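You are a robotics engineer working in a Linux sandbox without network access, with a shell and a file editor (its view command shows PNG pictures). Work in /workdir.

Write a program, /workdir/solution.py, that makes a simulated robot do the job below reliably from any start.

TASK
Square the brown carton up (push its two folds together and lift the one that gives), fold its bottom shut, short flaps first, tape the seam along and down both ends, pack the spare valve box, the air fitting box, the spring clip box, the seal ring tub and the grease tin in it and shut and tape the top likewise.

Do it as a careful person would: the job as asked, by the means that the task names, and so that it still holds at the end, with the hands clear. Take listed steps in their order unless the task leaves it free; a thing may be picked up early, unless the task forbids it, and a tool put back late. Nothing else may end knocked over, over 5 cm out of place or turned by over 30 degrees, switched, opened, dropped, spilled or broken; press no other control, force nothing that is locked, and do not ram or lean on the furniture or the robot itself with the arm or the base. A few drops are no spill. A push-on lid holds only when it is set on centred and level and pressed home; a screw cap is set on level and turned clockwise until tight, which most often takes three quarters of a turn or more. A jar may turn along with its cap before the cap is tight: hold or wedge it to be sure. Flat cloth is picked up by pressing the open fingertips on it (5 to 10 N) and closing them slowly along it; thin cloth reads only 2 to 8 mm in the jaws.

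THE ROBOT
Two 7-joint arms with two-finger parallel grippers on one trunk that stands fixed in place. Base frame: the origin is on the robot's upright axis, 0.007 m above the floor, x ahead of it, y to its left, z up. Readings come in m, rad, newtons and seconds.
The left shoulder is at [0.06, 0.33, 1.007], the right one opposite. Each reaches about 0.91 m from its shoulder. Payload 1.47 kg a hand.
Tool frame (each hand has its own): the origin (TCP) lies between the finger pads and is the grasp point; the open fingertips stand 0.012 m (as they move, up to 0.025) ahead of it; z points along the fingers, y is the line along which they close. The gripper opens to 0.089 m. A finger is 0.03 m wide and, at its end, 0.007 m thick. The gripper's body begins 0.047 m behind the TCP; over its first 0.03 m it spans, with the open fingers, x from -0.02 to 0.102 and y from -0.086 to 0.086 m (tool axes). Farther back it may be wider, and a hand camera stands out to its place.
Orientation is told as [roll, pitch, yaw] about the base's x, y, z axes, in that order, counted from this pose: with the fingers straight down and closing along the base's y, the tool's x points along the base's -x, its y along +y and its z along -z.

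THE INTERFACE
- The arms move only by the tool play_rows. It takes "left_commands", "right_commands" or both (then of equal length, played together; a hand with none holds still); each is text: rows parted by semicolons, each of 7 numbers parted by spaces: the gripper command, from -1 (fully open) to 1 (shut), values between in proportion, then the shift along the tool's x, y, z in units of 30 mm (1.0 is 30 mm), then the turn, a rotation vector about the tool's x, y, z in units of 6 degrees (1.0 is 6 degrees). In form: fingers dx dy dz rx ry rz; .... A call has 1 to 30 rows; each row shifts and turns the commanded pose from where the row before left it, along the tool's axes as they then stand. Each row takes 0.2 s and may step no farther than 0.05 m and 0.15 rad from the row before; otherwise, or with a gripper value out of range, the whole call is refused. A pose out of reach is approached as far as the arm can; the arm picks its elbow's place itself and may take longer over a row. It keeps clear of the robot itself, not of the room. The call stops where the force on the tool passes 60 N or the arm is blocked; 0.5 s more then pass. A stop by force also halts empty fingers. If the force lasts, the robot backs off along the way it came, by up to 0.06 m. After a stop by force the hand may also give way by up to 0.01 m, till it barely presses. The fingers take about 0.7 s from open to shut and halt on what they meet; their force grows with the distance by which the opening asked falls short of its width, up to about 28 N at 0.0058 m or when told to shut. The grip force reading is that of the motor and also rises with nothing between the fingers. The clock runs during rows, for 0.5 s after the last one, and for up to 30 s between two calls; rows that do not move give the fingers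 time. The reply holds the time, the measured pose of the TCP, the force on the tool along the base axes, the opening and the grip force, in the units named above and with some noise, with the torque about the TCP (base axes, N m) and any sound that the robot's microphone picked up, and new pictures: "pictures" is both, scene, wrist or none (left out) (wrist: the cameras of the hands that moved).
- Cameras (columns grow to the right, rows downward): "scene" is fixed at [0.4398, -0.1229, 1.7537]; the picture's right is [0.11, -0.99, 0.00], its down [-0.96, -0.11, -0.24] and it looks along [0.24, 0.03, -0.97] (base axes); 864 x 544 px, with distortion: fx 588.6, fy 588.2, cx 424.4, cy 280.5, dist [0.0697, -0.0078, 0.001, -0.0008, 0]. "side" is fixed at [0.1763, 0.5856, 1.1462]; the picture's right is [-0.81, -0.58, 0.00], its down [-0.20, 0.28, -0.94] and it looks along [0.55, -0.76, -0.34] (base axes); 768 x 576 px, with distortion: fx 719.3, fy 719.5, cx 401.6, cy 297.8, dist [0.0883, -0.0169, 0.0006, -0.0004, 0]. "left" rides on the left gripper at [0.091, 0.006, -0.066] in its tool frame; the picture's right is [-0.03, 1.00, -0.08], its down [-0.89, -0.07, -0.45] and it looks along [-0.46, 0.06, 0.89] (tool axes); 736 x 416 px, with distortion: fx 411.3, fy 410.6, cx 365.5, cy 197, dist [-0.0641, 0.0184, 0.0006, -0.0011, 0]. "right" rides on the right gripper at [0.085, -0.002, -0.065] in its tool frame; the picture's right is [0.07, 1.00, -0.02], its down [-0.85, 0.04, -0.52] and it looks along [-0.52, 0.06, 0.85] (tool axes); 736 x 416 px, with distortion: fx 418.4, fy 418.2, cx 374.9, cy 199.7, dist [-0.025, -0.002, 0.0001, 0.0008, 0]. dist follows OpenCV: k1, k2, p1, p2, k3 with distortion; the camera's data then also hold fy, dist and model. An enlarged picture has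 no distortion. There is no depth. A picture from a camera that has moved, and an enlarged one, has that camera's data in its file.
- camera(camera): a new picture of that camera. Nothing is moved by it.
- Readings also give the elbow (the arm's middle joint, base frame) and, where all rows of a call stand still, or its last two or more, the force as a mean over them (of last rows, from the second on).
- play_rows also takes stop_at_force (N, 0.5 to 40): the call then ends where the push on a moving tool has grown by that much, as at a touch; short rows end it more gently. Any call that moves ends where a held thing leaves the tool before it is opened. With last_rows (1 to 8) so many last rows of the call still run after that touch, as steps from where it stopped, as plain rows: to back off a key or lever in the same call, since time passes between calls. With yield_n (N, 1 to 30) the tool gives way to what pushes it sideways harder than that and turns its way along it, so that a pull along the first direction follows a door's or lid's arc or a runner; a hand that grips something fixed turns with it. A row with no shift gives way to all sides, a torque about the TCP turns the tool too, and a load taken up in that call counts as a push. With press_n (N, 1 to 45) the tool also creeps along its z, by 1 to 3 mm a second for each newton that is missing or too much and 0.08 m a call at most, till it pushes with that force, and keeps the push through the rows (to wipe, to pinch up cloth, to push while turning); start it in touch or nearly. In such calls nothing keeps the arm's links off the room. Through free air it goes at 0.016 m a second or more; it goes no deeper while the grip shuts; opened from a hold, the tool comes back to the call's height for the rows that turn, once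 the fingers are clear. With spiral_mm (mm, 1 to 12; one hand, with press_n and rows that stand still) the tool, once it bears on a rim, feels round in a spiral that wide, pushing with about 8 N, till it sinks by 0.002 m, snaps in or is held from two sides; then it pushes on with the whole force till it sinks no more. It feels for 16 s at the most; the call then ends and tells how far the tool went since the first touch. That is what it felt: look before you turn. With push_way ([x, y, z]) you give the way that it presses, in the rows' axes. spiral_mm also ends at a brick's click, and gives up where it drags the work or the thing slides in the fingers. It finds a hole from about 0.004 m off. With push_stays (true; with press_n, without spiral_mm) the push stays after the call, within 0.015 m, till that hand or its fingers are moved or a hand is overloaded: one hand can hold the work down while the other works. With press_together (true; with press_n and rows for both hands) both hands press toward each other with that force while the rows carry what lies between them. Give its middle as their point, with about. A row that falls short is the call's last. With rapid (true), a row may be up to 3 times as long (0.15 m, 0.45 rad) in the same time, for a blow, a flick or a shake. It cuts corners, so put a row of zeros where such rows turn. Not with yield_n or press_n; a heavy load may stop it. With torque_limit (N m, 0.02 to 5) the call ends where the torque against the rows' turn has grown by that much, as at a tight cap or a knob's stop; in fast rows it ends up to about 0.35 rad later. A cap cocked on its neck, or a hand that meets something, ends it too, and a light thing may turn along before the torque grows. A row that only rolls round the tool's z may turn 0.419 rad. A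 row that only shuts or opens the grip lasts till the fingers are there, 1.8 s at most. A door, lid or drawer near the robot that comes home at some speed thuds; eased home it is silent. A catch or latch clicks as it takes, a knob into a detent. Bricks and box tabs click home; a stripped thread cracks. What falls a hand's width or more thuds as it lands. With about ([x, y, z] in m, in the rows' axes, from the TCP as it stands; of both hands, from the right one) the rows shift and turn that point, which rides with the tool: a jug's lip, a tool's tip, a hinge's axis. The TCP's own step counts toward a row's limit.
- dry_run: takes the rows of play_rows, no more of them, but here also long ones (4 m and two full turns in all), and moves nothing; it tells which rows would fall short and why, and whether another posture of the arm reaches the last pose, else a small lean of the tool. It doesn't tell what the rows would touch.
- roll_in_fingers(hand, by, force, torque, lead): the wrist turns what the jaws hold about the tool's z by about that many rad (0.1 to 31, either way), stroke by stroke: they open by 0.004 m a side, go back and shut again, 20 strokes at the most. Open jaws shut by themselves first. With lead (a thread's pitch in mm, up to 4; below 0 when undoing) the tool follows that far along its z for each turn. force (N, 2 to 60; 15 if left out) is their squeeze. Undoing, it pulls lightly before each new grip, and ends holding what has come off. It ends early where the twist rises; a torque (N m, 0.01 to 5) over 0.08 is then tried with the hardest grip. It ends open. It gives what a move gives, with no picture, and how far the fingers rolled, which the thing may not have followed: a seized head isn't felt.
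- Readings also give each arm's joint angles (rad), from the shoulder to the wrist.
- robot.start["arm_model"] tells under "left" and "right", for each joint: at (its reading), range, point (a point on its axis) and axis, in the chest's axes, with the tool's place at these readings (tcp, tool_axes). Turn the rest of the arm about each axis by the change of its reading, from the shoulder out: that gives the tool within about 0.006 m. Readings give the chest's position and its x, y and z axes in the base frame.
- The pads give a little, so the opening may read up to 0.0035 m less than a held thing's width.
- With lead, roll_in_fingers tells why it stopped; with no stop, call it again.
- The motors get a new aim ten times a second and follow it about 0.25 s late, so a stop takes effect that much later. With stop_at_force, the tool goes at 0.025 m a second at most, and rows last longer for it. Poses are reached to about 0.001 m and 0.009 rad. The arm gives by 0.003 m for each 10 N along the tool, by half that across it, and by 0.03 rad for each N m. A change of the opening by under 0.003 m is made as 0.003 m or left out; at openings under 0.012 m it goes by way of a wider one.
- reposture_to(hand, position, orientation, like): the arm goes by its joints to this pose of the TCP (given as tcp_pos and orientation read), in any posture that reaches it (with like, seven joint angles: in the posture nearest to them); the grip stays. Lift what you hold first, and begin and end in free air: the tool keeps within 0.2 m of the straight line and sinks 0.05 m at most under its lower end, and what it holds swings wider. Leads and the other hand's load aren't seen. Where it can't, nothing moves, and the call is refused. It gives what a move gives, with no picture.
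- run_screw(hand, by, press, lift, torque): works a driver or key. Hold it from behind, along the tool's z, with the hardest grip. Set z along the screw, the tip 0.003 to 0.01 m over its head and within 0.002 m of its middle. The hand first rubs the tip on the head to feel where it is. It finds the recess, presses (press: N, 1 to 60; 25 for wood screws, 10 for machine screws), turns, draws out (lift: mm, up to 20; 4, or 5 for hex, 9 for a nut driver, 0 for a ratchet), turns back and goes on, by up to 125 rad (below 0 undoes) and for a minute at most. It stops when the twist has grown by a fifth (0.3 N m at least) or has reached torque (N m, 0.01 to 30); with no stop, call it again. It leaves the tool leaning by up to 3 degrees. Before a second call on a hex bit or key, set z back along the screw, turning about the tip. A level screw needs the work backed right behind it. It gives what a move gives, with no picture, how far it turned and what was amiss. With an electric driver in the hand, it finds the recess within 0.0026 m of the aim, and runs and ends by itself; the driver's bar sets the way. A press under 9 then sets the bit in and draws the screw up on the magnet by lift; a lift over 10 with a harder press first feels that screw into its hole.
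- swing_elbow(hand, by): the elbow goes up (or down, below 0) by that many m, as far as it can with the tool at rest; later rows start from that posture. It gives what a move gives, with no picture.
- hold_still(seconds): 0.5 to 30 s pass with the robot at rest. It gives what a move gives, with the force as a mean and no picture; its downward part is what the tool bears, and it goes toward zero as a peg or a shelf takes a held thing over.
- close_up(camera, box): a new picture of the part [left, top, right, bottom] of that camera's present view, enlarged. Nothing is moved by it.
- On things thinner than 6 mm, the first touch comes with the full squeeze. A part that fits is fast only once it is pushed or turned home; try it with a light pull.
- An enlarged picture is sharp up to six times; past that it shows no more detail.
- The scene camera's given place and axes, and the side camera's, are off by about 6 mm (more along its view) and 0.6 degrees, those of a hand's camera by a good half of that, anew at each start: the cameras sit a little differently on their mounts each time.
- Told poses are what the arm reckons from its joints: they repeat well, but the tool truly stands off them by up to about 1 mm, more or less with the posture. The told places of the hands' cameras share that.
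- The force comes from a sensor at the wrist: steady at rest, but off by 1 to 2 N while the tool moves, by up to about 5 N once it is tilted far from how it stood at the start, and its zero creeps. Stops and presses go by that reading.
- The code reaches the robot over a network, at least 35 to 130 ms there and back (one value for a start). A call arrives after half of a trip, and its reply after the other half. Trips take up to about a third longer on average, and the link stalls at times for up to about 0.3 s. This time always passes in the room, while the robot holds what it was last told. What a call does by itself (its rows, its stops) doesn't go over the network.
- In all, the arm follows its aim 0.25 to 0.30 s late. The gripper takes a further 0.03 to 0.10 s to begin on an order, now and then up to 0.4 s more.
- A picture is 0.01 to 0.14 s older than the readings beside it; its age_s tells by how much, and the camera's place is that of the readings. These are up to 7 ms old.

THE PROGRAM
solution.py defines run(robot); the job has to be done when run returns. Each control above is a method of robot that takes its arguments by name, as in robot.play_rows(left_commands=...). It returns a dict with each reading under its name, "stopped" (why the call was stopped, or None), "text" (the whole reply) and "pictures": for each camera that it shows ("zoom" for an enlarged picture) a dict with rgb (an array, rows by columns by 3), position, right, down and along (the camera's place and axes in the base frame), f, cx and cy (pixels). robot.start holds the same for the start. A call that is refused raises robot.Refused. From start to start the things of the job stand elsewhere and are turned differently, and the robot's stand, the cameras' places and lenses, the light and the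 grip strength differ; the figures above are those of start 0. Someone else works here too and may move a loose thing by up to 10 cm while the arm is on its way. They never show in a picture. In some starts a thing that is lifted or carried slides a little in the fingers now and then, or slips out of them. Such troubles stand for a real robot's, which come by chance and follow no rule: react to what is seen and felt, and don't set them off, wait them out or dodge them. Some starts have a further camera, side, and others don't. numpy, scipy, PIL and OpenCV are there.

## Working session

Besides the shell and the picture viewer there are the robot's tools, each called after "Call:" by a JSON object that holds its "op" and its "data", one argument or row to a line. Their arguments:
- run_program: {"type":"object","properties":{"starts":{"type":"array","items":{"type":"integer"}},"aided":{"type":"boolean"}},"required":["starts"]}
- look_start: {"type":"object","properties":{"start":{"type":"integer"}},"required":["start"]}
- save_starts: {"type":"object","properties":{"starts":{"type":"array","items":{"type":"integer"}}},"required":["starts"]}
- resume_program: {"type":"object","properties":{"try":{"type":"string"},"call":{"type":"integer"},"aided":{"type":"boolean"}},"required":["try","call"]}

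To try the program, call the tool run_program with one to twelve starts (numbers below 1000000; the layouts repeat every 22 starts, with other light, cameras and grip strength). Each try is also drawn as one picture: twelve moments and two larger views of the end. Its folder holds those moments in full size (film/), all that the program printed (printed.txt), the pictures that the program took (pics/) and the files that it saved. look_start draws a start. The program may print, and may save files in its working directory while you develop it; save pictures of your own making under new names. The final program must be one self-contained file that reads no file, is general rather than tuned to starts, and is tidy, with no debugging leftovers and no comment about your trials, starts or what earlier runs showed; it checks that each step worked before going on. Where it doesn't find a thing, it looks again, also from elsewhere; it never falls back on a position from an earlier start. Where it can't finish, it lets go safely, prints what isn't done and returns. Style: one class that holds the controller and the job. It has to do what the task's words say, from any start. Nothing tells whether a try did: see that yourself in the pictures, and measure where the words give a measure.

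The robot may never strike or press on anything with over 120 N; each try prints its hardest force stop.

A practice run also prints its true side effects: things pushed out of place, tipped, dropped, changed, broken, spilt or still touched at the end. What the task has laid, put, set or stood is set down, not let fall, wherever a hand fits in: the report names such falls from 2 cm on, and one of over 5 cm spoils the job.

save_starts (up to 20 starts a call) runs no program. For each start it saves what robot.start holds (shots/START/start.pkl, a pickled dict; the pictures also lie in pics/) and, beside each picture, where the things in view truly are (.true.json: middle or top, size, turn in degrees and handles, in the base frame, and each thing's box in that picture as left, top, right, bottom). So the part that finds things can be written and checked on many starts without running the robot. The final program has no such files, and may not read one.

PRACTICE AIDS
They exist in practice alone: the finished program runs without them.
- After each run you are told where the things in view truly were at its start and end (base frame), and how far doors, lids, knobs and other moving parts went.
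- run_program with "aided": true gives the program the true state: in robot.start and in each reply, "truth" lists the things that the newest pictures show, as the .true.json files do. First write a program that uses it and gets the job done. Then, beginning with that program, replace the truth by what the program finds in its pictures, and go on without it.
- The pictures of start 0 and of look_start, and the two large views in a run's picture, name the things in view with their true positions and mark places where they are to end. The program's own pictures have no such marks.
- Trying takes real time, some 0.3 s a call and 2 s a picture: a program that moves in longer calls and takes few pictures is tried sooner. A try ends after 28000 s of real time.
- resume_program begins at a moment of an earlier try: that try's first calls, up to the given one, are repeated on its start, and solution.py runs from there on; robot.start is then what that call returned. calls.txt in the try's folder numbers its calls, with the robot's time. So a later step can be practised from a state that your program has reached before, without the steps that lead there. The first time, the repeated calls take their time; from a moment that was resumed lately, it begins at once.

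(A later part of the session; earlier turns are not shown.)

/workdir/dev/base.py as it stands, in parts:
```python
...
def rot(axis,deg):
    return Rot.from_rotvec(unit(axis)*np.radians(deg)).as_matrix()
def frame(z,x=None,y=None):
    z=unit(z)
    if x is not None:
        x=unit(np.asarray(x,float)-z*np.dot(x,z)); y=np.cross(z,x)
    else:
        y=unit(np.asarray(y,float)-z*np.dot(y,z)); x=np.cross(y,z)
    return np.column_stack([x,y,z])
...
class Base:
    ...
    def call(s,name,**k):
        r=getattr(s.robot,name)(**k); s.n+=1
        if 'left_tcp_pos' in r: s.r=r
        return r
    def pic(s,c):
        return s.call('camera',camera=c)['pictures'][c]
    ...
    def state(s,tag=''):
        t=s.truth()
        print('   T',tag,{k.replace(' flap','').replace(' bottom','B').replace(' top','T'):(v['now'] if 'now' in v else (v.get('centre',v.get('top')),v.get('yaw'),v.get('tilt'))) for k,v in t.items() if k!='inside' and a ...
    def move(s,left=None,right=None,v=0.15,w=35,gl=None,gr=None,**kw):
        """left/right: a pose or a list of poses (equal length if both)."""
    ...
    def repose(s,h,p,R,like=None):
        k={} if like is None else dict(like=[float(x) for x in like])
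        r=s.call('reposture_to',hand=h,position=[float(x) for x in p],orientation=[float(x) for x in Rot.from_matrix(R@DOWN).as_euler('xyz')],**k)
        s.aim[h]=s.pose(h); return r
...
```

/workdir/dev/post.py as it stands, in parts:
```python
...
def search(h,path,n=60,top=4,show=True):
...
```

```bash
cd /workdir && ls dev runs && cat dev/base.py
```

```text
dev:
base.py
e1.py
e2.py
k1.py
k2.py
last.sh
mk.sh
mock.py
mont.py
post.py
sq.py
summ.py
top.py
util.py

runs:
003_start0
004_start0
005_start0
006_start0
007_start0
008_start0
010_start0
011_start0
012_start0
013_start0
import numpy as np, cv2
from scipy.spatial.transform import Rotation as Rot
DOWN=np.diag([-1.,1.,-1.])
X,Y,Z=np.eye(3)
np.set_printoptions(precision=4,suppress=True,linewidth=200)
def unit(v):
    v=np.asarray(v,float); return v/np.linalg.norm(v)
def rot(axis,deg):
    return Rot.from_rotvec(unit(axis)*np.radians(deg)).as_matrix()
def frame(z,x=None,y=None):
    z=unit(z)
    if x is not None:
        x=unit(np.asarray(x,float)-z*np.dot(x,z)); y=np.cross(z,x)
    else:
        y=unit(np.asarray(y,float)-z*np.dot(y,z)); x=np.cross(y,z)
    return np.column_stack([x,y,z])
def ray(pic,uv):
    uv=np.asarray(uv,float)
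    K=np.array([[pic['f'],0,pic['cx']],[0,pic.get('fy',pic['f']),pic['cy']],[0,0,1]])
    n=cv2.undistortPoints(uv.reshape(-1,1,2),K,np.asarray(pic.get('dist',np.zeros(5)),float)).reshape(-1,2)
    d=n[:,:1]*np.asarray(pic['right'])+n[:,1:]*np.asarray(pic['down'])+np.asarray(pic['along'])
    return d.reshape(uv.shape[:-1]+(3,))
def on_plane(pic,uv,z):
    d=ray(pic,uv); c=np.asarray(pic['position'])
    return c+d*((z-c[2])/d[...,2:])
def project(pic,P):
    P=np.asarray(P,float)
    q=(P-np.asarray(pic['position']))@np.array([pic['right'],pic['down'],pic['along']]).T
    x,y=q[...,0]/q[...,2],q[...,1]/q[...,2]
    k1,k2,p1,p2,k3=pic.get('dist',np.zeros(5))
    r2=x*x+y*y; s=1+r2*(k1+r2*(k2+r2*k3))
    xd=x*s+2*p1*x*y+p2*(r2+2*x*x); yd=y*s+p1*(r2+2*y*y)+2*p2*x*y
    return np.stack([pic['f']*xd+pic['cx'],pic.get('fy',pic['f'])*yd+pic['cy']],-1)
class Base:
    def __init__(s,robot):
        s.robot=robot; s.r=robot.start
        s.grip={h:(1. if s.r[h+'_finger_force']>5 else float(np.clip(1-2*s.r[h+'_opening']/0.0888,-1,1))) for h in ('left','right')}
        s.aim={h:s.pose(h) for h in ('left','right')}
        s.n=0
    def pose(s,h):
        return np.array(s.r[h+'_tcp_pos']),Rot.from_euler('xyz',s.r[h+'_orientation']).as_matrix()@DOWN
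    def call(s,name,**k):
        r=getattr(s.robot,name)(**k); s.n+=1
        if 'left_tcp_pos' in r: s.r=r
        return r
    def pic(s,c):
        return s.call('camera',camera=c)['pictures'][c]
    def zoom(s,c,P,rad):
        p=s.cams[c] if c in ('scene','side') else s.pic(c)
        uv=project(p,P); r=rad*p['f']/np.dot(np.asarray(P)-p['position'],p['along'])
        H,W=p['rgb'].shape[:2]
        return s.call('close_up',camera=c,box=[int(max(0,uv[0]-r*W/H)),int(max(0,uv[1]-r)),int(min(W,uv[0]+r*W/H)),int(min(H,uv[1]+r))])['pictures']['zoom']
    def say(s,tag='',hands=('left','right')):
        for h in hands:
            print(f"[{s.n}] {s.r['clock']:.1f} {tag} {h[0]} p",np.array(s.r[h+'_tcp_pos']),'err',np.round((s.pose(h)[0]-s.aim[h][0])*1e3,1),'%.1f'%np.degrees(Rot.from_matrix(s.pose(h)[1].T@s.aim[h][1]).magnitude()),'F',np.array(s.r[h+'_wrist_force']),'M',np.array(s.r[h+'_moment']),'o',s.r[h+'_opening'],(s.r['stopped'] or '')[:60],np.round(s.r[h+'_joint angles'],1).tolist())
    def f(s,tag,h='right',m=False):
        j=lambda v,k=1:'['+' '.join('%.*f'%(k,x) for x in v)+']'
        print(f"[{s.n}] {tag}",*[x[0]+' F'+j(s.r[x+'_wrist_force'])+(' M'+j(s.r[x+'_moment'],2) if m else '')+' e'+j((s.pose(x)[0]-s.aim[x][0])*1e3) for x in h.split()],s.notes()[:150])
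    def notes(s):
        return ' | '.join(l for l in s.r['text'].split('\n') if not l.startswith(('left_','right_','chest','clock')) and 'joints allow' not in l and 'as was asked' not in l)
    def truth(s,key='carton'):
        return {t['name'].replace('brown carton ',''):t for t in s.r.get('truth',[]) if key in t['name']}
    def state(s,tag=''):
        t=s.truth()
        print('   T',tag,{k.replace(' flap','').replace(' bottom','B').replace(' top','T'):(v['now'] if 'now' in v else (v.get('centre',v.get('top')),v.get('yaw'),v.get('tilt'))) for k,v in t.items() if k!='inside' and abs(v.get('now',9))>1})
    def move(s,left=None,right=None,v=0.15,w=35,gl=None,gr=None,**kw):
        """left/right: a pose or a list of poses (equal length if both)."""
        way={h:([q] if isinstance(q,tuple) else q) for h,q in (('left',left),('right',right)) if q is not None}
        for h,g in (('left',gl),('right',gr)):
            if g is not None: s.grip[h]=float(np.clip(1-2*g/0.0888,-1,1))
        cur={h:s.aim[h] for h in way}; steps={h:[] for h in way}
        for i in range(max(map(len,way.values()))):
            tg={h:way[h][min(i,len(way[h])-1)] for h in way}
            tg={h:(np.asarray(tg[h][0],float),cur[h][1] if tg[h][1] is None else tg[h][1]) for h in way}
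            rv={h:Rot.from_matrix(cur[h][1].T@tg[h][1]).as_rotvec() for h in way}
            n=max(1,*[int(np.ceil(max(np.linalg.norm(tg[h][0]-cur[h][0])/(v*.2),np.linalg.norm(rv[h])/np.radians(w*.2))-1e-6)) for h in way])
            for h in way:
                for k in range(1,n+1):
                    steps[h].append((cur[h][0]+(tg[h][0]-cur[h][0])*k/n,cur[h][1]@Rot.from_rotvec(rv[h]*k/n).as_matrix()))
            cur=tg
        N=len(next(iter(steps.values())))
        for a in range(0,N,30):
            cmd={}
            for h in way:
                p,R=s.aim[h]; rows=[]
                for q,Q in steps[h][a:a+30]:
                    rows.append(' '.join('%.5f'%x for x in [s.grip[h],*(R.T@(q-p)/.03),*(Rot.from_matrix(R.T@Q).as_rotvec()/np.radians(6))]))
                    p,R=q,Q
                s.aim[h]=(p,R); cmd[h+'_commands']=';'.join(rows)
            r=s.call('play_rows',**cmd,**kw)
            if 'out of reach' in r['text']:
                raise RuntimeError([l for l in r['text'].split('\n') if 'out of reach' in l or 'joint angles' in l])
            if r['stopped']:
                for h in way: s.aim[h]=s.pose(h)
                return r['stopped']
    def fingers(s,gl=None,gr=None):
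        s.move(left=None if gl is None else s.aim['left'],right=None if gr is None else s.aim['right'],gl=gl,gr=gr)
    def repose(s,h,p,R,like=None):
        k={} if like is None else dict(like=[float(x) for x in like])
        r=s.call('reposture_to',hand=h,position=[float(x) for x in p],orientation=[float(x) for x in Rot.from_matrix(R@DOWN).as_euler('xyz')],**k)
        s.aim[h]=s.pose(h); return r
class Arm:
    def __init__(s,start,hand):
        m=start['arm_model'][hand]; C=np.array(start['chest axes']).T; c=np.array(start['chest position'])
        s.at=np.array(m['at']); s.lo,s.hi=np.array(m['range']).T
        s.pt=np.array(m['point'])@C.T+c; s.ax=np.array([unit(a) for a in np.array(m['axis'])@C.T])
        s.tcp=C@m['tcp']+c; s.R=Rot.from_matrix(C@np.array(m['tool_axes']).T).as_matrix()
        s.K=np.array([np.cross(np.eye(3),a) for a in s.ax]); s.KK=s.K@s.K
    def fk(s,q):
        d=np.asarray(q)-s.at
        Rs=np.eye(3)+np.sin(d)[:,None,None]*s.K+(1-np.cos(d))[:,None,None]*s.KK
        R=np.eye(3);t=np.zeros(3);pts=np.empty((7,3));axs=np.empty((7,3))
        for i in range(7):
            pts[i]=R@s.pt[i]+t; axs[i]=R@s.ax[i]
            R=R@Rs[i]; t=pts[i]-R@s.pt[i]
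        return R@s.tcp+t,R@s.R,pts,axs
    def ik(s,p,R,q,it=60,pull=0.):
        q=np.array(q,float)
        for k in range(it):
            P,Q,pts,axs=s.fk(q)
            e=np.r_[p-P,.3*cv2.Rodrigues(R@Q.T)[0].ravel()]
            err=np.linalg.norm(e)
            if err<2e-4 and (k>it//2 or not pull): break
            J=np.vstack([np.cross(axs,P-pts).T,.3*axs.T])
            Ji=J.T@np.linalg.inv(J@J.T+(1e-5+.02*err)*np.eye(6))
            dq=Ji@e
            if pull and k<it//2:
                u=(q-(s.lo+s.hi)/2)/((s.hi-s.lo)/2)
                dq-=pull*(np.eye(7)-Ji@J)@(u**7)
            q=np.clip(q+dq*min(1,.4/max(np.abs(dq).max(),1e-9)),s.lo+.02,s.hi-.02)
        return q,err
    def sols(s,p,R,n=30):
        rng=np.random.default_rng(0); out=[]
        for _ in range(n):
            q,e=s.ik(p,R,rng.uniform(s.lo,s.hi)*.8)
            if e<1e-3: out.append(q)
        return out
    def margin(s,q): return np.minimum(q-s.lo,s.hi-q).min()
import sys
def logto():
    sys.stdout=open('log.txt','w',buffering=1)
def gunframe(d,al,n=Z):
    c,s_=np.cos(np.radians(al)),np.sin(np.radians(al))
    x=-(d*c+n*s_); y=-d*s_+n*c
    return np.column_stack([x,y,np.cross(x,y)])
def run(robot):
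    logto()
    s=Base(robot); s.cams=robot.start.get('pictures') or {}
    for c in ('scene','side'):
        if c not in s.cams: s.cams[c]=s.pic(c)
    try: main(s)
    except Exception:
        import traceback; print(traceback.format_exc(limit=2)[-700:])
def outward(yaw,tilt): return rot(Z,yaw)@rot(Y,-tilt)@rot(Z,180)@DOWN
```

```bash
cd /workdir && cat dev/sq.py dev/e2.py dev/e1.py dev/mk.sh dev/last.sh dev/mock.py dev/post.py dev/util.py
```

```text
def main(s):
    zt=.753
    u=rot(Z,-93.1)@X; a=np.cross(Z,u)   # u: left->right, a: away from robot
    f=np.array([.663,-.14,zt])-u*.12     # left fold hinge
    RL=frame(-Z,x=-u); RR=frame(-Z,x=u)
    tip=np.array([-.015,0,.0215])
    def at(p,R): return (p-R@tip,R)
    def both(th,F):
        t=np.radians(th); e=np.clip(th-60,0,30)
        return (at(f+u*(-.002+F/1200)+Z*(.001+.03*np.sin(np.radians(e))),rot(a,-e)@RL),
                at(f+u*(.243+.17*np.cos(t)-F/1200)+Z*(.17*np.sin(t)-.005-th/15000),rot(a,np.clip(th-45,0,20))@RR))
    def go(*ks,**k):
        w=[both(*x) for x in ks]; s.move(left=[x[0] for x in w],right=[x[1] for x in w],**k); s.f(str(ks[-1]),'left right')
    go((2,24),v=.02)
    s.pic('scene')
    for k in ((5,24),(10,18),(20,10),(30,6),(45,4),(60,3),(75,2),(90,1)):
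        go(k,v=.04); s.state()
    s.pic('side')
    go((100,1)); s.state()
    for th in (85,70,55,40):
        go((th,-4)); s.state()
    s.call('hold_still',seconds=10); s.state()
    s.pic('side')
def main(s):
    zt=.753
    u=rot(Z,-93.1)@X; a=np.cross(Z,u)   # u: left->right, a: away from robot
    f=np.array([.663,-.14,zt])-u*.12     # left fold hinge
    RL=frame(-Z,x=-u); RR=frame(-Z,x=u)
    tip=np.array([-.015,0,.0215])
    def at(p,R): return (p-R@tip,R)
    def both(th,F):
        t=np.radians(th); e=np.clip(th-60,0,30)
        return (at(f+u*(-.002+F/1200)+Z*(.001+.03*np.sin(np.radians(e))),rot(a,-e)@RL),
                at(f+u*(.243+.17*np.cos(t)-F/1200)+Z*(.17*np.sin(t)-.005-th/15000),rot(a,np.clip(th-45,0,20))@RR))
    def go(*ks,**k):
        w=[both(*x) for x in ks]; s.move(left=[x[0] for x in w],right=[x[1] for x in w],**k); s.f(str(ks[-1]),'left right')
    go((2,24),v=.02)
    s.pic('scene')
    for k in ((5,24),(10,18),(20,10),(30,6),(45,4),(60,3),(75,2),(90,1)):
        go(k,v=.04); s.state()
    s.pic('side')
    go((100,1)); s.state()
    for th in (85,70,55,40):
        go((th,-4)); s.state()
    s.call('hold_still',seconds=10); s.state()
    s.pic('side')
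def main(s):
    G=rot(Z,-20.8); g0=np.array([.744,-.55,.782])+G@[.1415,-.0505,0]
    gp=np.array([-.187,.033,0.0]); Rg=rot(Y,-30)@rot(Z,180)@DOWN
    def gun(c,Gn): return (np.array(c)+Gn@gp,Gn@Rg)
    s.repose('right',*gun(g0+[0,0,.15],G),like=[-.3,.3,0,1.9,0,.4,0])
    s.move(right=[gun(g0+G@[-.03,0,.06],G),gun(g0,G)],gr=.05)
    s.fingers(gr=0)
    s.move(right=gun(g0+[0,0,.2],G))
    d=-X
    s.move(right=gun([.8,-.3,1.0],gunframe(d,20))); s.say('',['right'])
    Gn=gunframe(d,70)
    c=np.array([.64,-.26,.766+.012])
    s.move(right=gun(c+[0,0,.05],Gn)); s.say('',['right']); s.pic('right'); print(s.truth('gun'))
    RL=frame([.5,-1,-1],x=[0,0,1])
    s.repose('left',[.62,-.0,.95],RL,like=[.5,0,0,1.5,0,.3,0]); s.fingers(gl=0); s.move(left=([.6,-.04,.81],RL)); s.move(left=([.6,-.04,.76],RL),v=.02,stop_at_force=15); s.say('',['left']); print(s.notes())
    s.move(right=gun(c+[0,0,.008],Gn)); s.say('',['right'])
    for dz in (.004,.002,0,-.002):
        s.move(right=gun(c+[0,0,dz],Gn)); s.f('dz%g'%dz)
    c=c+[0,0,-.002]
    s.zoom('side',c,.07)
    for dy in (.003,.006,.01,.02,.04,.06,.08):
        s.move(right=gun(c+d*dy,Gn),v=.04); s.f('dy%g'%dy)
    c=c+d*.08
    s.zoom('side',c,.07)
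    for dz in (.005,.01,.02,.04):
        s.move(right=gun(c+(d+Z)*dz,Gn),v=.04); s.f('up%g'%dz)
    c=c+(d+Z)*.04
    s.zoom('side',c-d*.04,.07)
    for dz in (.01,.02,.03):
        s.move(right=gun(c+[0,0,-dz],Gn),v=.04); s.f('dn%g'%dz)
    c=c+[0,0,-.03]
    s.zoom('side',c-d*.04,.07)
    for al in (100,120,130,140,150,160):
        c=c+d*.005
        s.move(right=gun(c+[0,0,max(0,al-120)*.001],gunframe(d,al)),v=.04); s.f('al%g'%al)
        if al>130: s.zoom('side',c-d*.04,.07)
#!/bin/bash
cd /workdir; cat dev/base.py "$@" > solution.py
#!/bin/bash
# usage: last.sh cols width [grep pattern]
cd /workdir; date; d=$(ls -d runs/* | sort -V | tail -1); echo $d; cat $d/log.txt; rm -f v/a.png; python3 dev/mont.py 2>/dev/null v/a.png ${1:-3} ${2:-500} $(ls $d/pics/*.png | grep -v /000_ | grep -E "${3:-png}")
"""kinematic stand-in: python3 dev/mock.py [start] runs solution.py"""
import sys; sys.path.insert(0,'/workdir/dev')
from util import *
class Mock:
    class Refused(Exception): pass
    def __init__(s,n,q=None):
        st,th=load(n); s.st=st; s.th=list(th.values())
        s.A={h:Arm(st,h) for h in ('left','right')}
        s.q=q or {h:np.array(st[h+'_joint angles']) for h in s.A}; s.o={h:.0888 for h in s.A}; s.t=0
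        s.start=s.reply(); s.start['pictures']=st['pictures']; s.start['arm_model']=st['arm_model']; s.n=0
    def reply(s,text=''):
        r={'clock':s.t,'stopped':None,'text':text,'truth':s.th,'chest axes':s.st['chest axes'],'chest position':s.st['chest position'],'pictures':dict(s.st['pictures'],zoom=s.st['pictures']['scene'])}
        for h in s.A:
            p,R,pts,_=s.A[h].fk(s.q[h])
            r.update({h+'_tcp_pos':p.tolist(),h+'_orientation':Rot.from_matrix(R@DOWN).as_euler('xyz'),h+'_wrist_force':[0,0,0],h+'_mean force':[0,0,0],h+'_moment':[0,0,0],h+'_opening':s.o[h],h+'_finger_force':0,h+'_joint angles':s.q[h].round(2).tolist(),h+'_elbow':pts[3]})
        return r
    def play_rows(s,left_commands=None,right_commands=None,**k):
        text=''
        for h,c in (('left',left_commands),('right',right_commands)):
            if not c: continue
            p,R=s.A[h].fk(s.q[h])[:2]
            for i,row in enumerate(c.split(';')):
                v=np.array(row.split(),float); assert np.linalg.norm(v[1:4])*.03<=.05 and np.linalg.norm(v[4:])*np.radians(6)<=.15
                p=p+R@v[1:4]*.03; R=R@Rot.from_rotvec(v[4:]*np.radians(6)).as_matrix(); s.o[h]=(1-v[0])*.0444
                q,e=s.A[h].ik(p,R,s.q[h])
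                if e>.002: text='%s hand out of reach row %d err %.3f q %s'%(h,i,e,q.round(2)); break
                if np.abs(q-s.q[h]).max()>.5: print('   !jump',h,i,s.q[h].round(2),q.round(2))
                s.q[h]=q
        s.t+=.2*(i+1)+.5
        return s.reply(text)
    def reposture_to(s,hand,position,orientation,like=None):
        R=Rot.from_euler('xyz',orientation).as_matrix()@DOWN
        q,e=s.A[hand].ik(np.array(position),R,s.q[hand] if like is None else like,200)
        if e>.002: raise s.Refused('no ik %s'%q)
        s.q[hand]=q; return s.reply()
    def camera(s,**k): return s.reply()
    close_up=hold_still=swing_elbow=camera
if __name__=='__main__':
    ns={}; exec(open('/workdir/solution.py').read(),ns); ns['logto']=lambda:None
    ns['run'](Mock(int(sys.argv[1]) if len(sys.argv)>1 else 0))
import sys; sys.path.insert(0,'/workdir/dev')
from util import *
ST,_=load(0); ARM={h:Arm(ST,h) for h in ('left','right')}
def dense(path,dp=.02,da=.1):
    out=[path[0]]
    for (p,R),(q,Q) in zip(path,path[1:]):
        p=np.array(p);q=np.array(q); rv=Rot.from_matrix(R.T@Q).as_rotvec()
        n=max(1,int(np.ceil(max(np.linalg.norm(q-p)/dp,np.linalg.norm(rv)/da))))
        out+=[(p+(q-p)*k/n,R@Rot.from_rotvec(rv*k/n).as_matrix()) for k in range(1,n+1)]
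    return out
def follow(h,path,q):
    A=ARM[h]; qs=[]
    for p,R in path:
        q,e=A.ik(np.array(p),R,q,30)
        if e>1e-3: return None
        qs.append(q)
    return np.array(qs)
def search(h,path,n=60,top=4,show=True):
    A=ARM[h]; path=dense(path); res=[]
    for q in A.sols(np.array(path[0][0]),path[0][1],n):
        qs=follow(h,path,q)
        if qs is None: continue
        m=min(A.margin(x) for x in qs); step=np.abs(np.diff(qs,axis=0)).max() if len(qs)>1 else 0
        P=np.array([A.fk(x)[2] for x in qs]); sg=1 if h=='left' else -1
        ez=P[:,3,2].min(); wz=P[:,4,2].min(); ey=(P[:,3,1]*sg).min()
        sc=min(m,.6)-2*max(0,step-.15)-3*max(0,1.05-ez)-3*max(0,.22-ey)-.1*np.abs(qs[:,[0,2]]).max()
        res.append((sc,m,step,ez,wz,ey,qs))
    res.sort(key=lambda r:-r[0])
    if show:
        print(h,len(res))
        for r in res[:top]: print('  sc %.2f marg %.2f step %.2f ez %.2f wz %.2f ey %.2f'%r[:6],r[6][0].round(2).tolist(),'->',r[6][-1].round(1).tolist())
    return res
import sys,json,glob,pickle; sys.path.insert(0,'/workdir/dev')
from base import *
from top import load
def lp(f):
    f=f.replace('.png','').replace('.json','')
    p={k:(np.array(v) if isinstance(v,list) else v) for k,v in json.load(open(f+'.json')).items()}
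    p['rgb']=cv2.imread(f+'.png')[:,:,::-1].copy(); return p
def sample(pic,P):
    uv=project(pic,P).astype(np.float32); return cv2.remap(pic['rgb'],uv[...,0],uv[...,1],cv2.INTER_CUBIC)
def plane(pic,o,ex,ey,xr,yr,res,grid=.01):
    xs=np.arange(xr[0],xr[1],res); ys=np.arange(yr[1],yr[0],-res)
    im=sample(pic,np.asarray(o)+xs[None,:,None]*ex+ys[:,None,None]*ey)
    if grid:
        for x in np.arange(np.ceil(xr[0]/grid),xr[1]/grid)*grid:
            for y in np.arange(np.ceil(yr[0]/grid),yr[1]/grid)*grid:
                big=abs(round(x/grid))%5==0 and abs(round(y/grid))%5==0
                c=(int(round((x-xr[0])/res)),int(round((yr[1]-y)/res)))
                cv2.circle(im,c,2 if big else 1,(0,0,255) if big else (0,255,255),-1)
                if big: cv2.putText(im,'%d,%d'%(round(x*1e3),round(y*1e3)),c,0,.4,(0,0,255),1)
    return im
def save(f,im): cv2.imwrite(f,im[:,:,::-1] if im.ndim==3 else im)
```

View /workdir/start0/pics/000_scene.png

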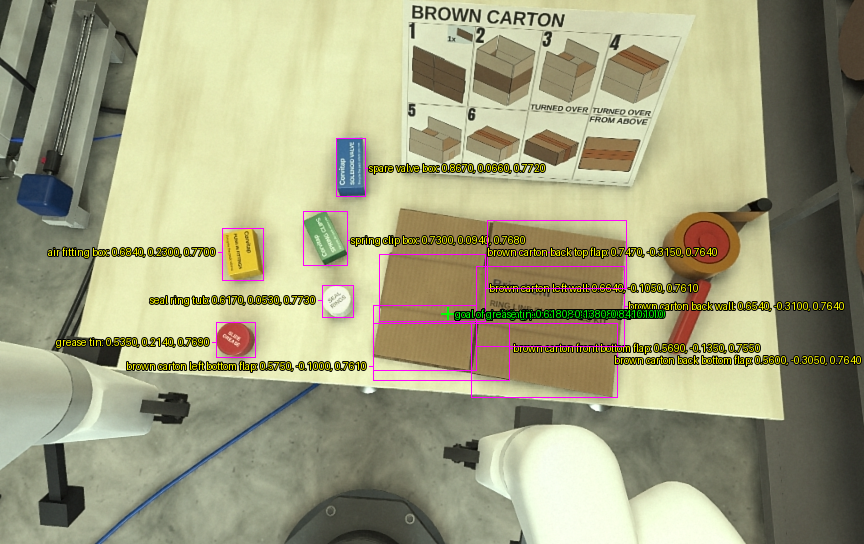

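View /workdir/start0/pics/000_side.png

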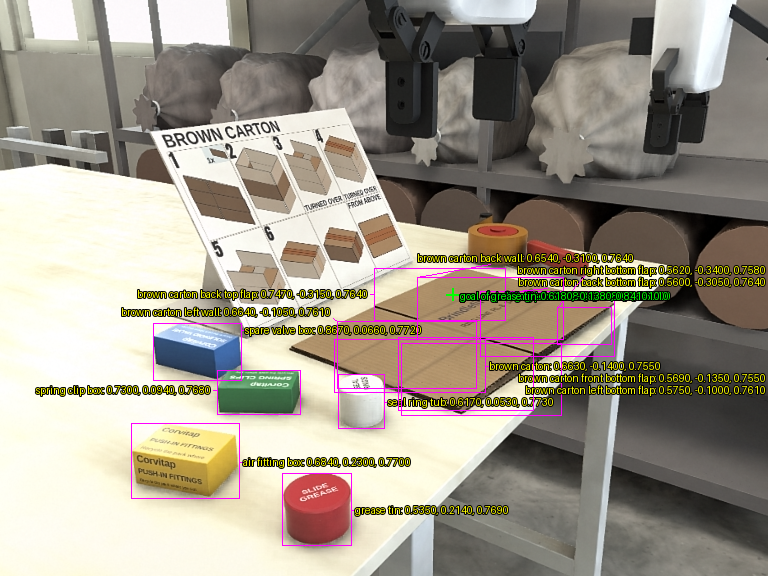

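```bash
cd /workdir && python3 -c "
import sys; sys.path.insert(0,'dev')
from post import *
print(ARM['left'].lo,ARM['left'].hi)
u=rot(Z,-93.1)@X; a=np.cross(Z,u)
for t in (45,55):
  for sx in (1,-1):
    R=frame(a*np.sin(np.radians(t))-Z*np.cos(np.radians(t)),x=-u*sx)
    print(t,sx); search('left',[([.48,-.15,.85],R),([.525,-.15,.775],R)],top=2)
for h,sg in (('left',1),('right',-1)):
  for x0 in (X,-X):
    R=frame(-Y*sg,x=x0); p=np.array([.63,-.1+sg*.135,.87])
    print(h,x0); search(h,[(p,R),(p+[0,0,.08],R),(p+[0,0,.08],rot(Y,90)@R)],top=2)
"; tail -5 runs/013_start0/calls.txt; cat runs/013_start0/log.txt
```

```text
[-3.0543 -2.0246 -3.0543 -0.0524 -3.0543 -1.6581 -3.0543] [3.0543 2.0595 3.0543 3.1591 3.0543 3.1067 3.0543]
45 1
left 42
  sc 0.20 marg 0.31 step 0.04 ez 1.13 wz 0.97 ey 0.24 [0.12, 0.89, 1.14, 1.85, -1.79, 1.23, -2.75] -> [0.2, 1.1, 1.0, 1.7, -1.9, 1.2, -2.7]
  sc 0.16 marg 0.33 step 0.05 ez 1.18 wz 0.97 ey 0.18 [0.54, 0.58, 0.54, 1.85, -1.48, 0.85, -2.72] -> [0.6, 0.8, 0.5, 1.7, -1.6, 0.8, -2.7]
45 -1
left 37
  sc 0.49 marg 1.15 step 0.04 ez 1.16 wz 0.97 ey 0.21 [0.29, 0.7, 0.87, 1.85, -1.63, 1.03, 0.42] -> [0.3, 0.9, 0.8, 1.7, -1.8, 1.0, 0.5]
  sc 0.49 marg 1.00 step 0.04 ez 1.12 wz 0.97 ey 0.24 [0.12, 0.89, 1.14, 1.86, -1.79, 1.24, 0.4] -> [0.2, 1.1, 1.0, 1.7, -1.9, 1.2, 0.4]
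55 1
left 40
  sc 0.36 marg 0.47 step 0.04 ez 1.13 wz 0.95 ey 0.22 [0.21, 0.84, 1.04, 1.91, -1.93, 1.28, -2.59] -> [0.3, 1.0, 0.9, 1.8, -2.1, 1.2, -2.6]
  sc 0.36 marg 0.52 step 0.04 ez 1.16 wz 0.95 ey 0.19 [0.41, 0.67, 0.75, 1.9, -1.78, 1.09, -2.54] -> [0.4, 0.9, 0.7, 1.8, -1.9, 1.0, -2.5]
55 -1
left 36
  sc 0.49 marg 0.95 step 0.04 ez 1.13 wz 0.95 ey 0.22 [0.19, 0.87, 1.08, 1.91, -1.95, 1.31, 0.54] -> [0.2, 1.0, 0.9, 1.8, -2.1, 1.2, 0.6]
  sc 0.47 marg 1.05 step 0.04 ez 1.15 wz 0.95 ey 0.21 [0.31, 0.74, 0.89, 1.9, -1.84, 1.17, 0.59] -> [0.4, 0.9, 0.8, 1.8, -2.0, 1.1, 0.6]
left [1. 0. 0.]
left 23
  sc 0.58 marg 1.19 step 0.10 ez 1.16 wz 0.93 ey 0.30 [0.15, 0.87, -0.08, 1.62, 1.69, 1.56, -0.92] -> [0.1, 0.7, -0.1, 1.7, 1.7, 1.5, 0.8]
  sc 0.57 marg 1.17 step 0.10 ez 1.15 wz 0.93 ey 0.27 [0.3, 0.89, -0.27, 1.63, 1.8, 1.66, -0.9] -> [0.3, 0.7, -0.2, 1.7, 1.7, 1.6, 0.8]
left [-1. -0. -0.]
left 0
right [1. 0. 0.]
right 23
  sc 0.55 marg 1.07 step 0.10 ez 1.13 wz 0.93 ey 0.34 [0.06, 0.99, -0.48, 1.52, 1.65, 2.02, -0.91] -> [0.1, 0.8, -0.5, 1.6, 1.6, 2.0, 0.8]
  sc 0.54 marg 1.09 step 0.10 ez 1.13 wz 0.93 ey 0.44 [-0.59, 0.97, 0.42, 1.54, 1.09, 1.53, -0.83] -> [-0.5, 0.8, 0.3, 1.6, 1.2, 1.6, 0.8]
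right [-1. -0. -0.]
right 0
42 71.0 s play_rows
43 72.0 s play_rows
44 73.2 s play_rows
45 83.7 s hold_still
46 83.8 s camera
[3] (2, 24) l F[0.1 18.6 5.1] e[5.2 15.9 1.2] r F[-0.8 -18.6 -0.2] e[-2.1 -17.8 1.4] 
[5] (5, 24) l F[0.3 18.5 4.9] e[5.2 16.0 1.2] r F[-0.4 -18.4 0.1] e[-2.3 -17.8 0.8] 
   T  {'brown carton': ([0.665, -0.141, 0.755], -94.0, 0), 'left wall': 5.1, 'right wall': 5.1, 'back wall': 174.9}
[6] (10, 18) l F[1.4 13.6 3.3] e[4.6 11.4 1.1] r F[-0.5 -13.8 0.5] e[-1.3 -12.9 1.0] 
   T  {'brown carton': ([0.665, -0.141, 0.755], -93.0, 0), 'left wall': 10.1, 'right wall': 10.1, 'back wall': 169.9}
[7] (20, 10) l F[0.5 7.2 2.4] e[3.3 6.1 1.2] r F[-0.2 -7.8 0.2] e[-0.8 -7.4 0.4] 
   T  {'brown carton': ([0.664, -0.14, 0.756], -93.0, 1), 'left wall': 18.3, 'right wall': 18.3, 'back wall': 161.7}
[8] (30, 6) l F[1.4 4.8 1.9] e[2.4 3.9 0.7] r F[-0.4 -4.6 0.3] e[-0.2 -4.7 0.2] 
   T  {'brown carton': ([0.664, -0.14, 0.755], -93.0, 0), 'left wall': 28.8, 'right wall': 28.8, 'back wall': 151.2}
[9] (45, 4) l F[0.9 3.7 0.5] e[1.8 3.5 0.2] r F[-0.5 -4.6 1.7] e[-0.4 -4.5 0.6] 
   T  {'brown carton': ([0.664, -0.139, 0.755], -93.0, 0), 'left wall': 43.6, 'right wall': 43.6, 'back wall': 136.4}
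[10] (60, 3) l F[0.0 2.7 0.6] e[1.2 2.4 -0.2] r F[0.1 -2.3 -0.3] e[0.3 -0.4 0.8] 
   T  {'brown carton': ([0.663, -0.14, 0.755], -93.0, 0), 'left wall': 59.5, 'right wall': 59.5, 'back wall': 120.5}
[11] (75, 2) l F[-0.3 1.2 0.8] e[0.2 0.1 1.1] r F[0.5 -2.2 -0.5] e[0.0 -0.5 -0.2] 
   T  {'brown carton': ([0.663, -0.142, 0.761], -93.0, 3), 'left wall': 70.3, 'right wall': 70.3, 'back wall': 109.7}
[12] (90, 1) l F[-0.4 1.0 0.6] e[0.8 0.4 0.4] r F[0.4 -2.0 -0.3] e[0.3 0.1 0.0] 
   T  {'brown carton': ([0.663, -0.143, 0.761], -93.0, 3), 'left wall': 88.7, 'right wall': 88.7, 'back wall': 91.3}
[14] (100, 1) l F[0.4 5.9 -0.1] e[2.6 5.3 -0.2] r F[-0.2 -7.1 0.1] e[1.2 -6.4 0.2] 
   T  {'brown carton': ([0.664, -0.14, 0.76], -93.0, 2), 'left wall': 97.2, 'right wall': 97.2, 'back wall': 82.8}
[15] (85, -4) l F[0.2 0.9 1.7] e[0.9 0.8 0.4] r F[0.4 -1.0 -1.1] e[0.4 -0.2 0.6] 
   T  {'brown carton': ([0.663, -0.136, 0.762], -93.0, 3), 'left wall': 77.8, 'right wall': 77.8, 'back wall': 102.2}
[16] (70, -4) l F[0.2 0.2 0.3] e[1.1 0.9 -0.1] r F[0.3 -0.5 -1.3] e[0.4 -0.7 -0.6] 
   T  {'brown carton': ([0.663, -0.136, 0.761], -93.0, 3), 'left wall': 61.5, 'right wall': 61.5, 'back wall': 118.5}
[17] (55, -4) l F[0.0 -0.1 0.1] e[1.1 0.7 0.1] r F[0.7 -0.4 -0.6] e[0.2 -0.5 -0.2] 
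   T  {'brown carton': ([0.662, -0.137, 0.755], -93.0, 0), 'left wall': 51.7, 'right wall': 51.7, 'back wall': 128.3}
[18] (40, -4) l F[0.0 -0.3 0.4] e[0.4 0.4 0.1] r F[0.5 0.2 0.0] e[0.4 -0.2 0.4] 
   T  {'brown carton': ([0.662, -0.136, 0.755], -93.0, 0), 'left wall': 30.3, 'right wall': 30.3, 'back wall': 149.7}
   T  {'brown carton': ([0.662, -0.136, 0.755], -93.0, 0), 'left wall': 29.0, 'right wall': 29.0, 'back wall': 151.0}
```

```bash
cd /workdir && cat > dev/e3.py <<'E'
def main(s):
    zt=.753
    u=rot(Z,-93.1)@X; a=np.cross(Z,u)
    f=np.array([.662,-.136,zt])-u*.12
    RR=frame(-Z,x=u); tip=np.array([-.015,0,.0215])
    p,R=s.aim['left']; s.move(left=[(p-u*.02,R),(p-u*.02+Z*.2,R)],gl=0)
    RL=frame(a*np.sin(.96)-Z*np.cos(.96),x=u)
    c=f+u*.09-a*(.135-.014)
    s.repose('left',c-RL[:,2]*.12+Z*.03,RL,like=[0.19, 0.87, 1.08, 1.91, -1.95, 1.31, 0.54])
    s.move(left=[(c-RL[:,2]*.024-a*.03+Z*.018,RL),(c-RL[:,2]*.024+Z*.018,RL)])
    s.move(left=(c-RL[:,2]*.024-Z*.003,RL),v=.03); s.f('pin','left')
    s.pic('scene'); s.state()
    def arc(th,r=.15,off=0):
        t=np.radians(th); n=u*np.sin(t)-Z*np.cos(t); R=rot(a,np.clip(110-th,0,20))@RR
        return (f+u*.24+Z*.0036+r*(u*np.cos(t)+Z*np.sin(t))+n*(.0036+off)-R@tip,R)
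    for th in (50,70,85):
        t=np.radians(th); R=rot(a,20)@RR
        s.move(right=(f+u*(.243+.17*np.cos(t))+Z*(.17*np.sin(t)-.012)-R@tip,R),v=.06)
    s.f('85','left right'); s.state()
    for th in (95,105,120,135,150):
        s.move(right=arc(th,.158),v=.06); s.f(str(th),'left right'); s.state()
        if np.linalg.norm(s.r['right_wrist_force'])>12: break
    s.pic('side')
    for t2 in range(th-15,40,-20):
        s.move(right=arc(t2,.158,.004),v=.06); s.f(str(t2),'right'); s.state()
    s.call('hold_still',seconds=10); s.state()
    s.pic('side')
E
dev/mk.sh dev/e3.py
```

```text
(no output)
```

Call:
{"op": "resume_program", "data": {
  "try": "runs/013_start0",
  "call": 46,
  "aided": true
}}

```text
start 0: the program ran to its end; ended at 123 s after 22 calls; force stops 0; side effects: sp carton front bottom is still touched; picture: runs/014_start0/film.png
truly, at the start (base frame, m): brown carton middle [0.663, -0.14, 0.755], turned -93.0 degrees; spare valve box middle [0.867, 0.066, 0.772], turned 9.0 degrees; brown carton inside top [0.618, -0.138, 0.841], turned -93.0 degrees; air fitting box middle [0.684, 0.23, 0.77], turned -161.0 degrees; spring clip box middle [0.73, 0.094, 0.768], turned 33.0 degrees; seal ring tub middle [0.617, 0.053, 0.773], turned -44.0 degrees; grease tin middle [0.535, 0.214, 0.769], turned -116.0 degrees; brown carton back bottom flap middle [0.56, -0.305, 0.764], turned to 0.0 degrees (shut 90.0, open 0.0); brown carton front bottom flap middle [0.569, -0.135, 0.755], turned to 0.0 degrees (shut 90.0, open 0.0); brown carton right bottom flap middle [0.562, -0.34, 0.758], turned to -0.0 degrees (shut 90.0, open 0.0); brown carton left bottom flap middle [0.575, -0.1, 0.761], turned to 0.0 degrees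 (shut 90.0, open 0.0); brown carton back wall middle [0.654, -0.31, 0.764], turned to 178.0 degrees (shut 90.0, open 0.0); brown carton left wall middle [0.664, -0.105, 0.761], turned to 2.0 degrees (shut 90.0, open 0.0); brown carton back top flap middle [0.747, -0.315, 0.764], turned to 0.0 degrees (shut 90.0, open 0.0)
truly, at the end (base frame, m): brown carton middle [0.664, -0.138, 0.755], turned -93.0 degrees; spare valve box middle [0.8, 0.3, 0.772], turned 0.0 degrees; brown carton inside top [0.619, -0.135, 0.841], turned -93.0 degrees; air fitting box middle [0.684, 0.23, 0.77], turned -161.0 degrees; spring clip box middle [0.68, 0.35, 0.768], turned 0.0 degrees; seal ring tub middle [0.561, 0.32, 0.773], turned -24.0 degrees; grease tin middle [0.535, 0.214, 0.769], turned -116.0 degrees; brown carton left bottom flap middle [0.577, -0.087, 0.799], turned to 0.0 degrees (shut 90.0, open 0.0); brown carton front bottom flap middle [0.57, -0.132, 0.755], turned to -0.0 degrees (shut 90.0, open 0.0); brown carton back wall middle [0.655, -0.287, 0.84], turned to 151.5 degrees (shut 90.0, open 0.0); brown carton right wall middle [0.652, -0.333, 0.795], turned to 28.5 degrees (shut 90.0, open 0.0); brown carton back bottom flap middle [0.561, -0.281, 0.84], turned to 0.0 degrees (shut 90.0, open 0.0); brown carton right bottom flap middle [0.563, -0.328, 0.795], turned to -0.0 degrees (shut 90.0, open 0.0); brown carton back top flap middle [0.749, -0.292, 0.84], turned to 0.0 degrees (shut 90.0, open 0.0); brown carton right top flap middle [0.742, -0.338, 0.795], turned to -0.0 degrees (shut 90.0, open 0.0); brown carton left wall middle [0.667, -0.092, 0.799], turned to 28.5 degrees (shut 90.0, open 0.0)
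truly, parts that move: brown carton back bottom flap turns from 90 (shut) to 0 (open) degrees: 0 at the start, 0 to 0 on the way, 0 at the end; brown carton front bottom flap turns from 90 (shut) to 0 (open) degrees: 0 at the start, 0 to 0.1 on the way, -0 at the end; brown carton right bottom flap turns from 90 (shut) to 0 (open) degrees: -0 at the start, -0 to -0 on the way, -0 at the end; brown carton left bottom flap turns from 90 (shut) to 0 (open) degrees: 0 at the start, 0 to 0 on the way, 0 at the end; brown carton back wall turns from 90 (shut) to 0 (open) degrees: 178 at the start, 82.8 to 178 on the way, 151.5 at the end; brown carton left wall turns from 90 (shut) to 0 (open) degrees: 2 at the start, 2 to 97.2 on the way, 28.5 at the end; brown carton back top flap turns from 90 (shut) to 0 (open) degrees: 0 at the start, 0 to 0 on the way, 0 at the end; brown carton right wall turns from 90 (shut) to 0 (open) degrees: 2 at the start, 2 to 97.2 on the way, 28.5 at the end
```

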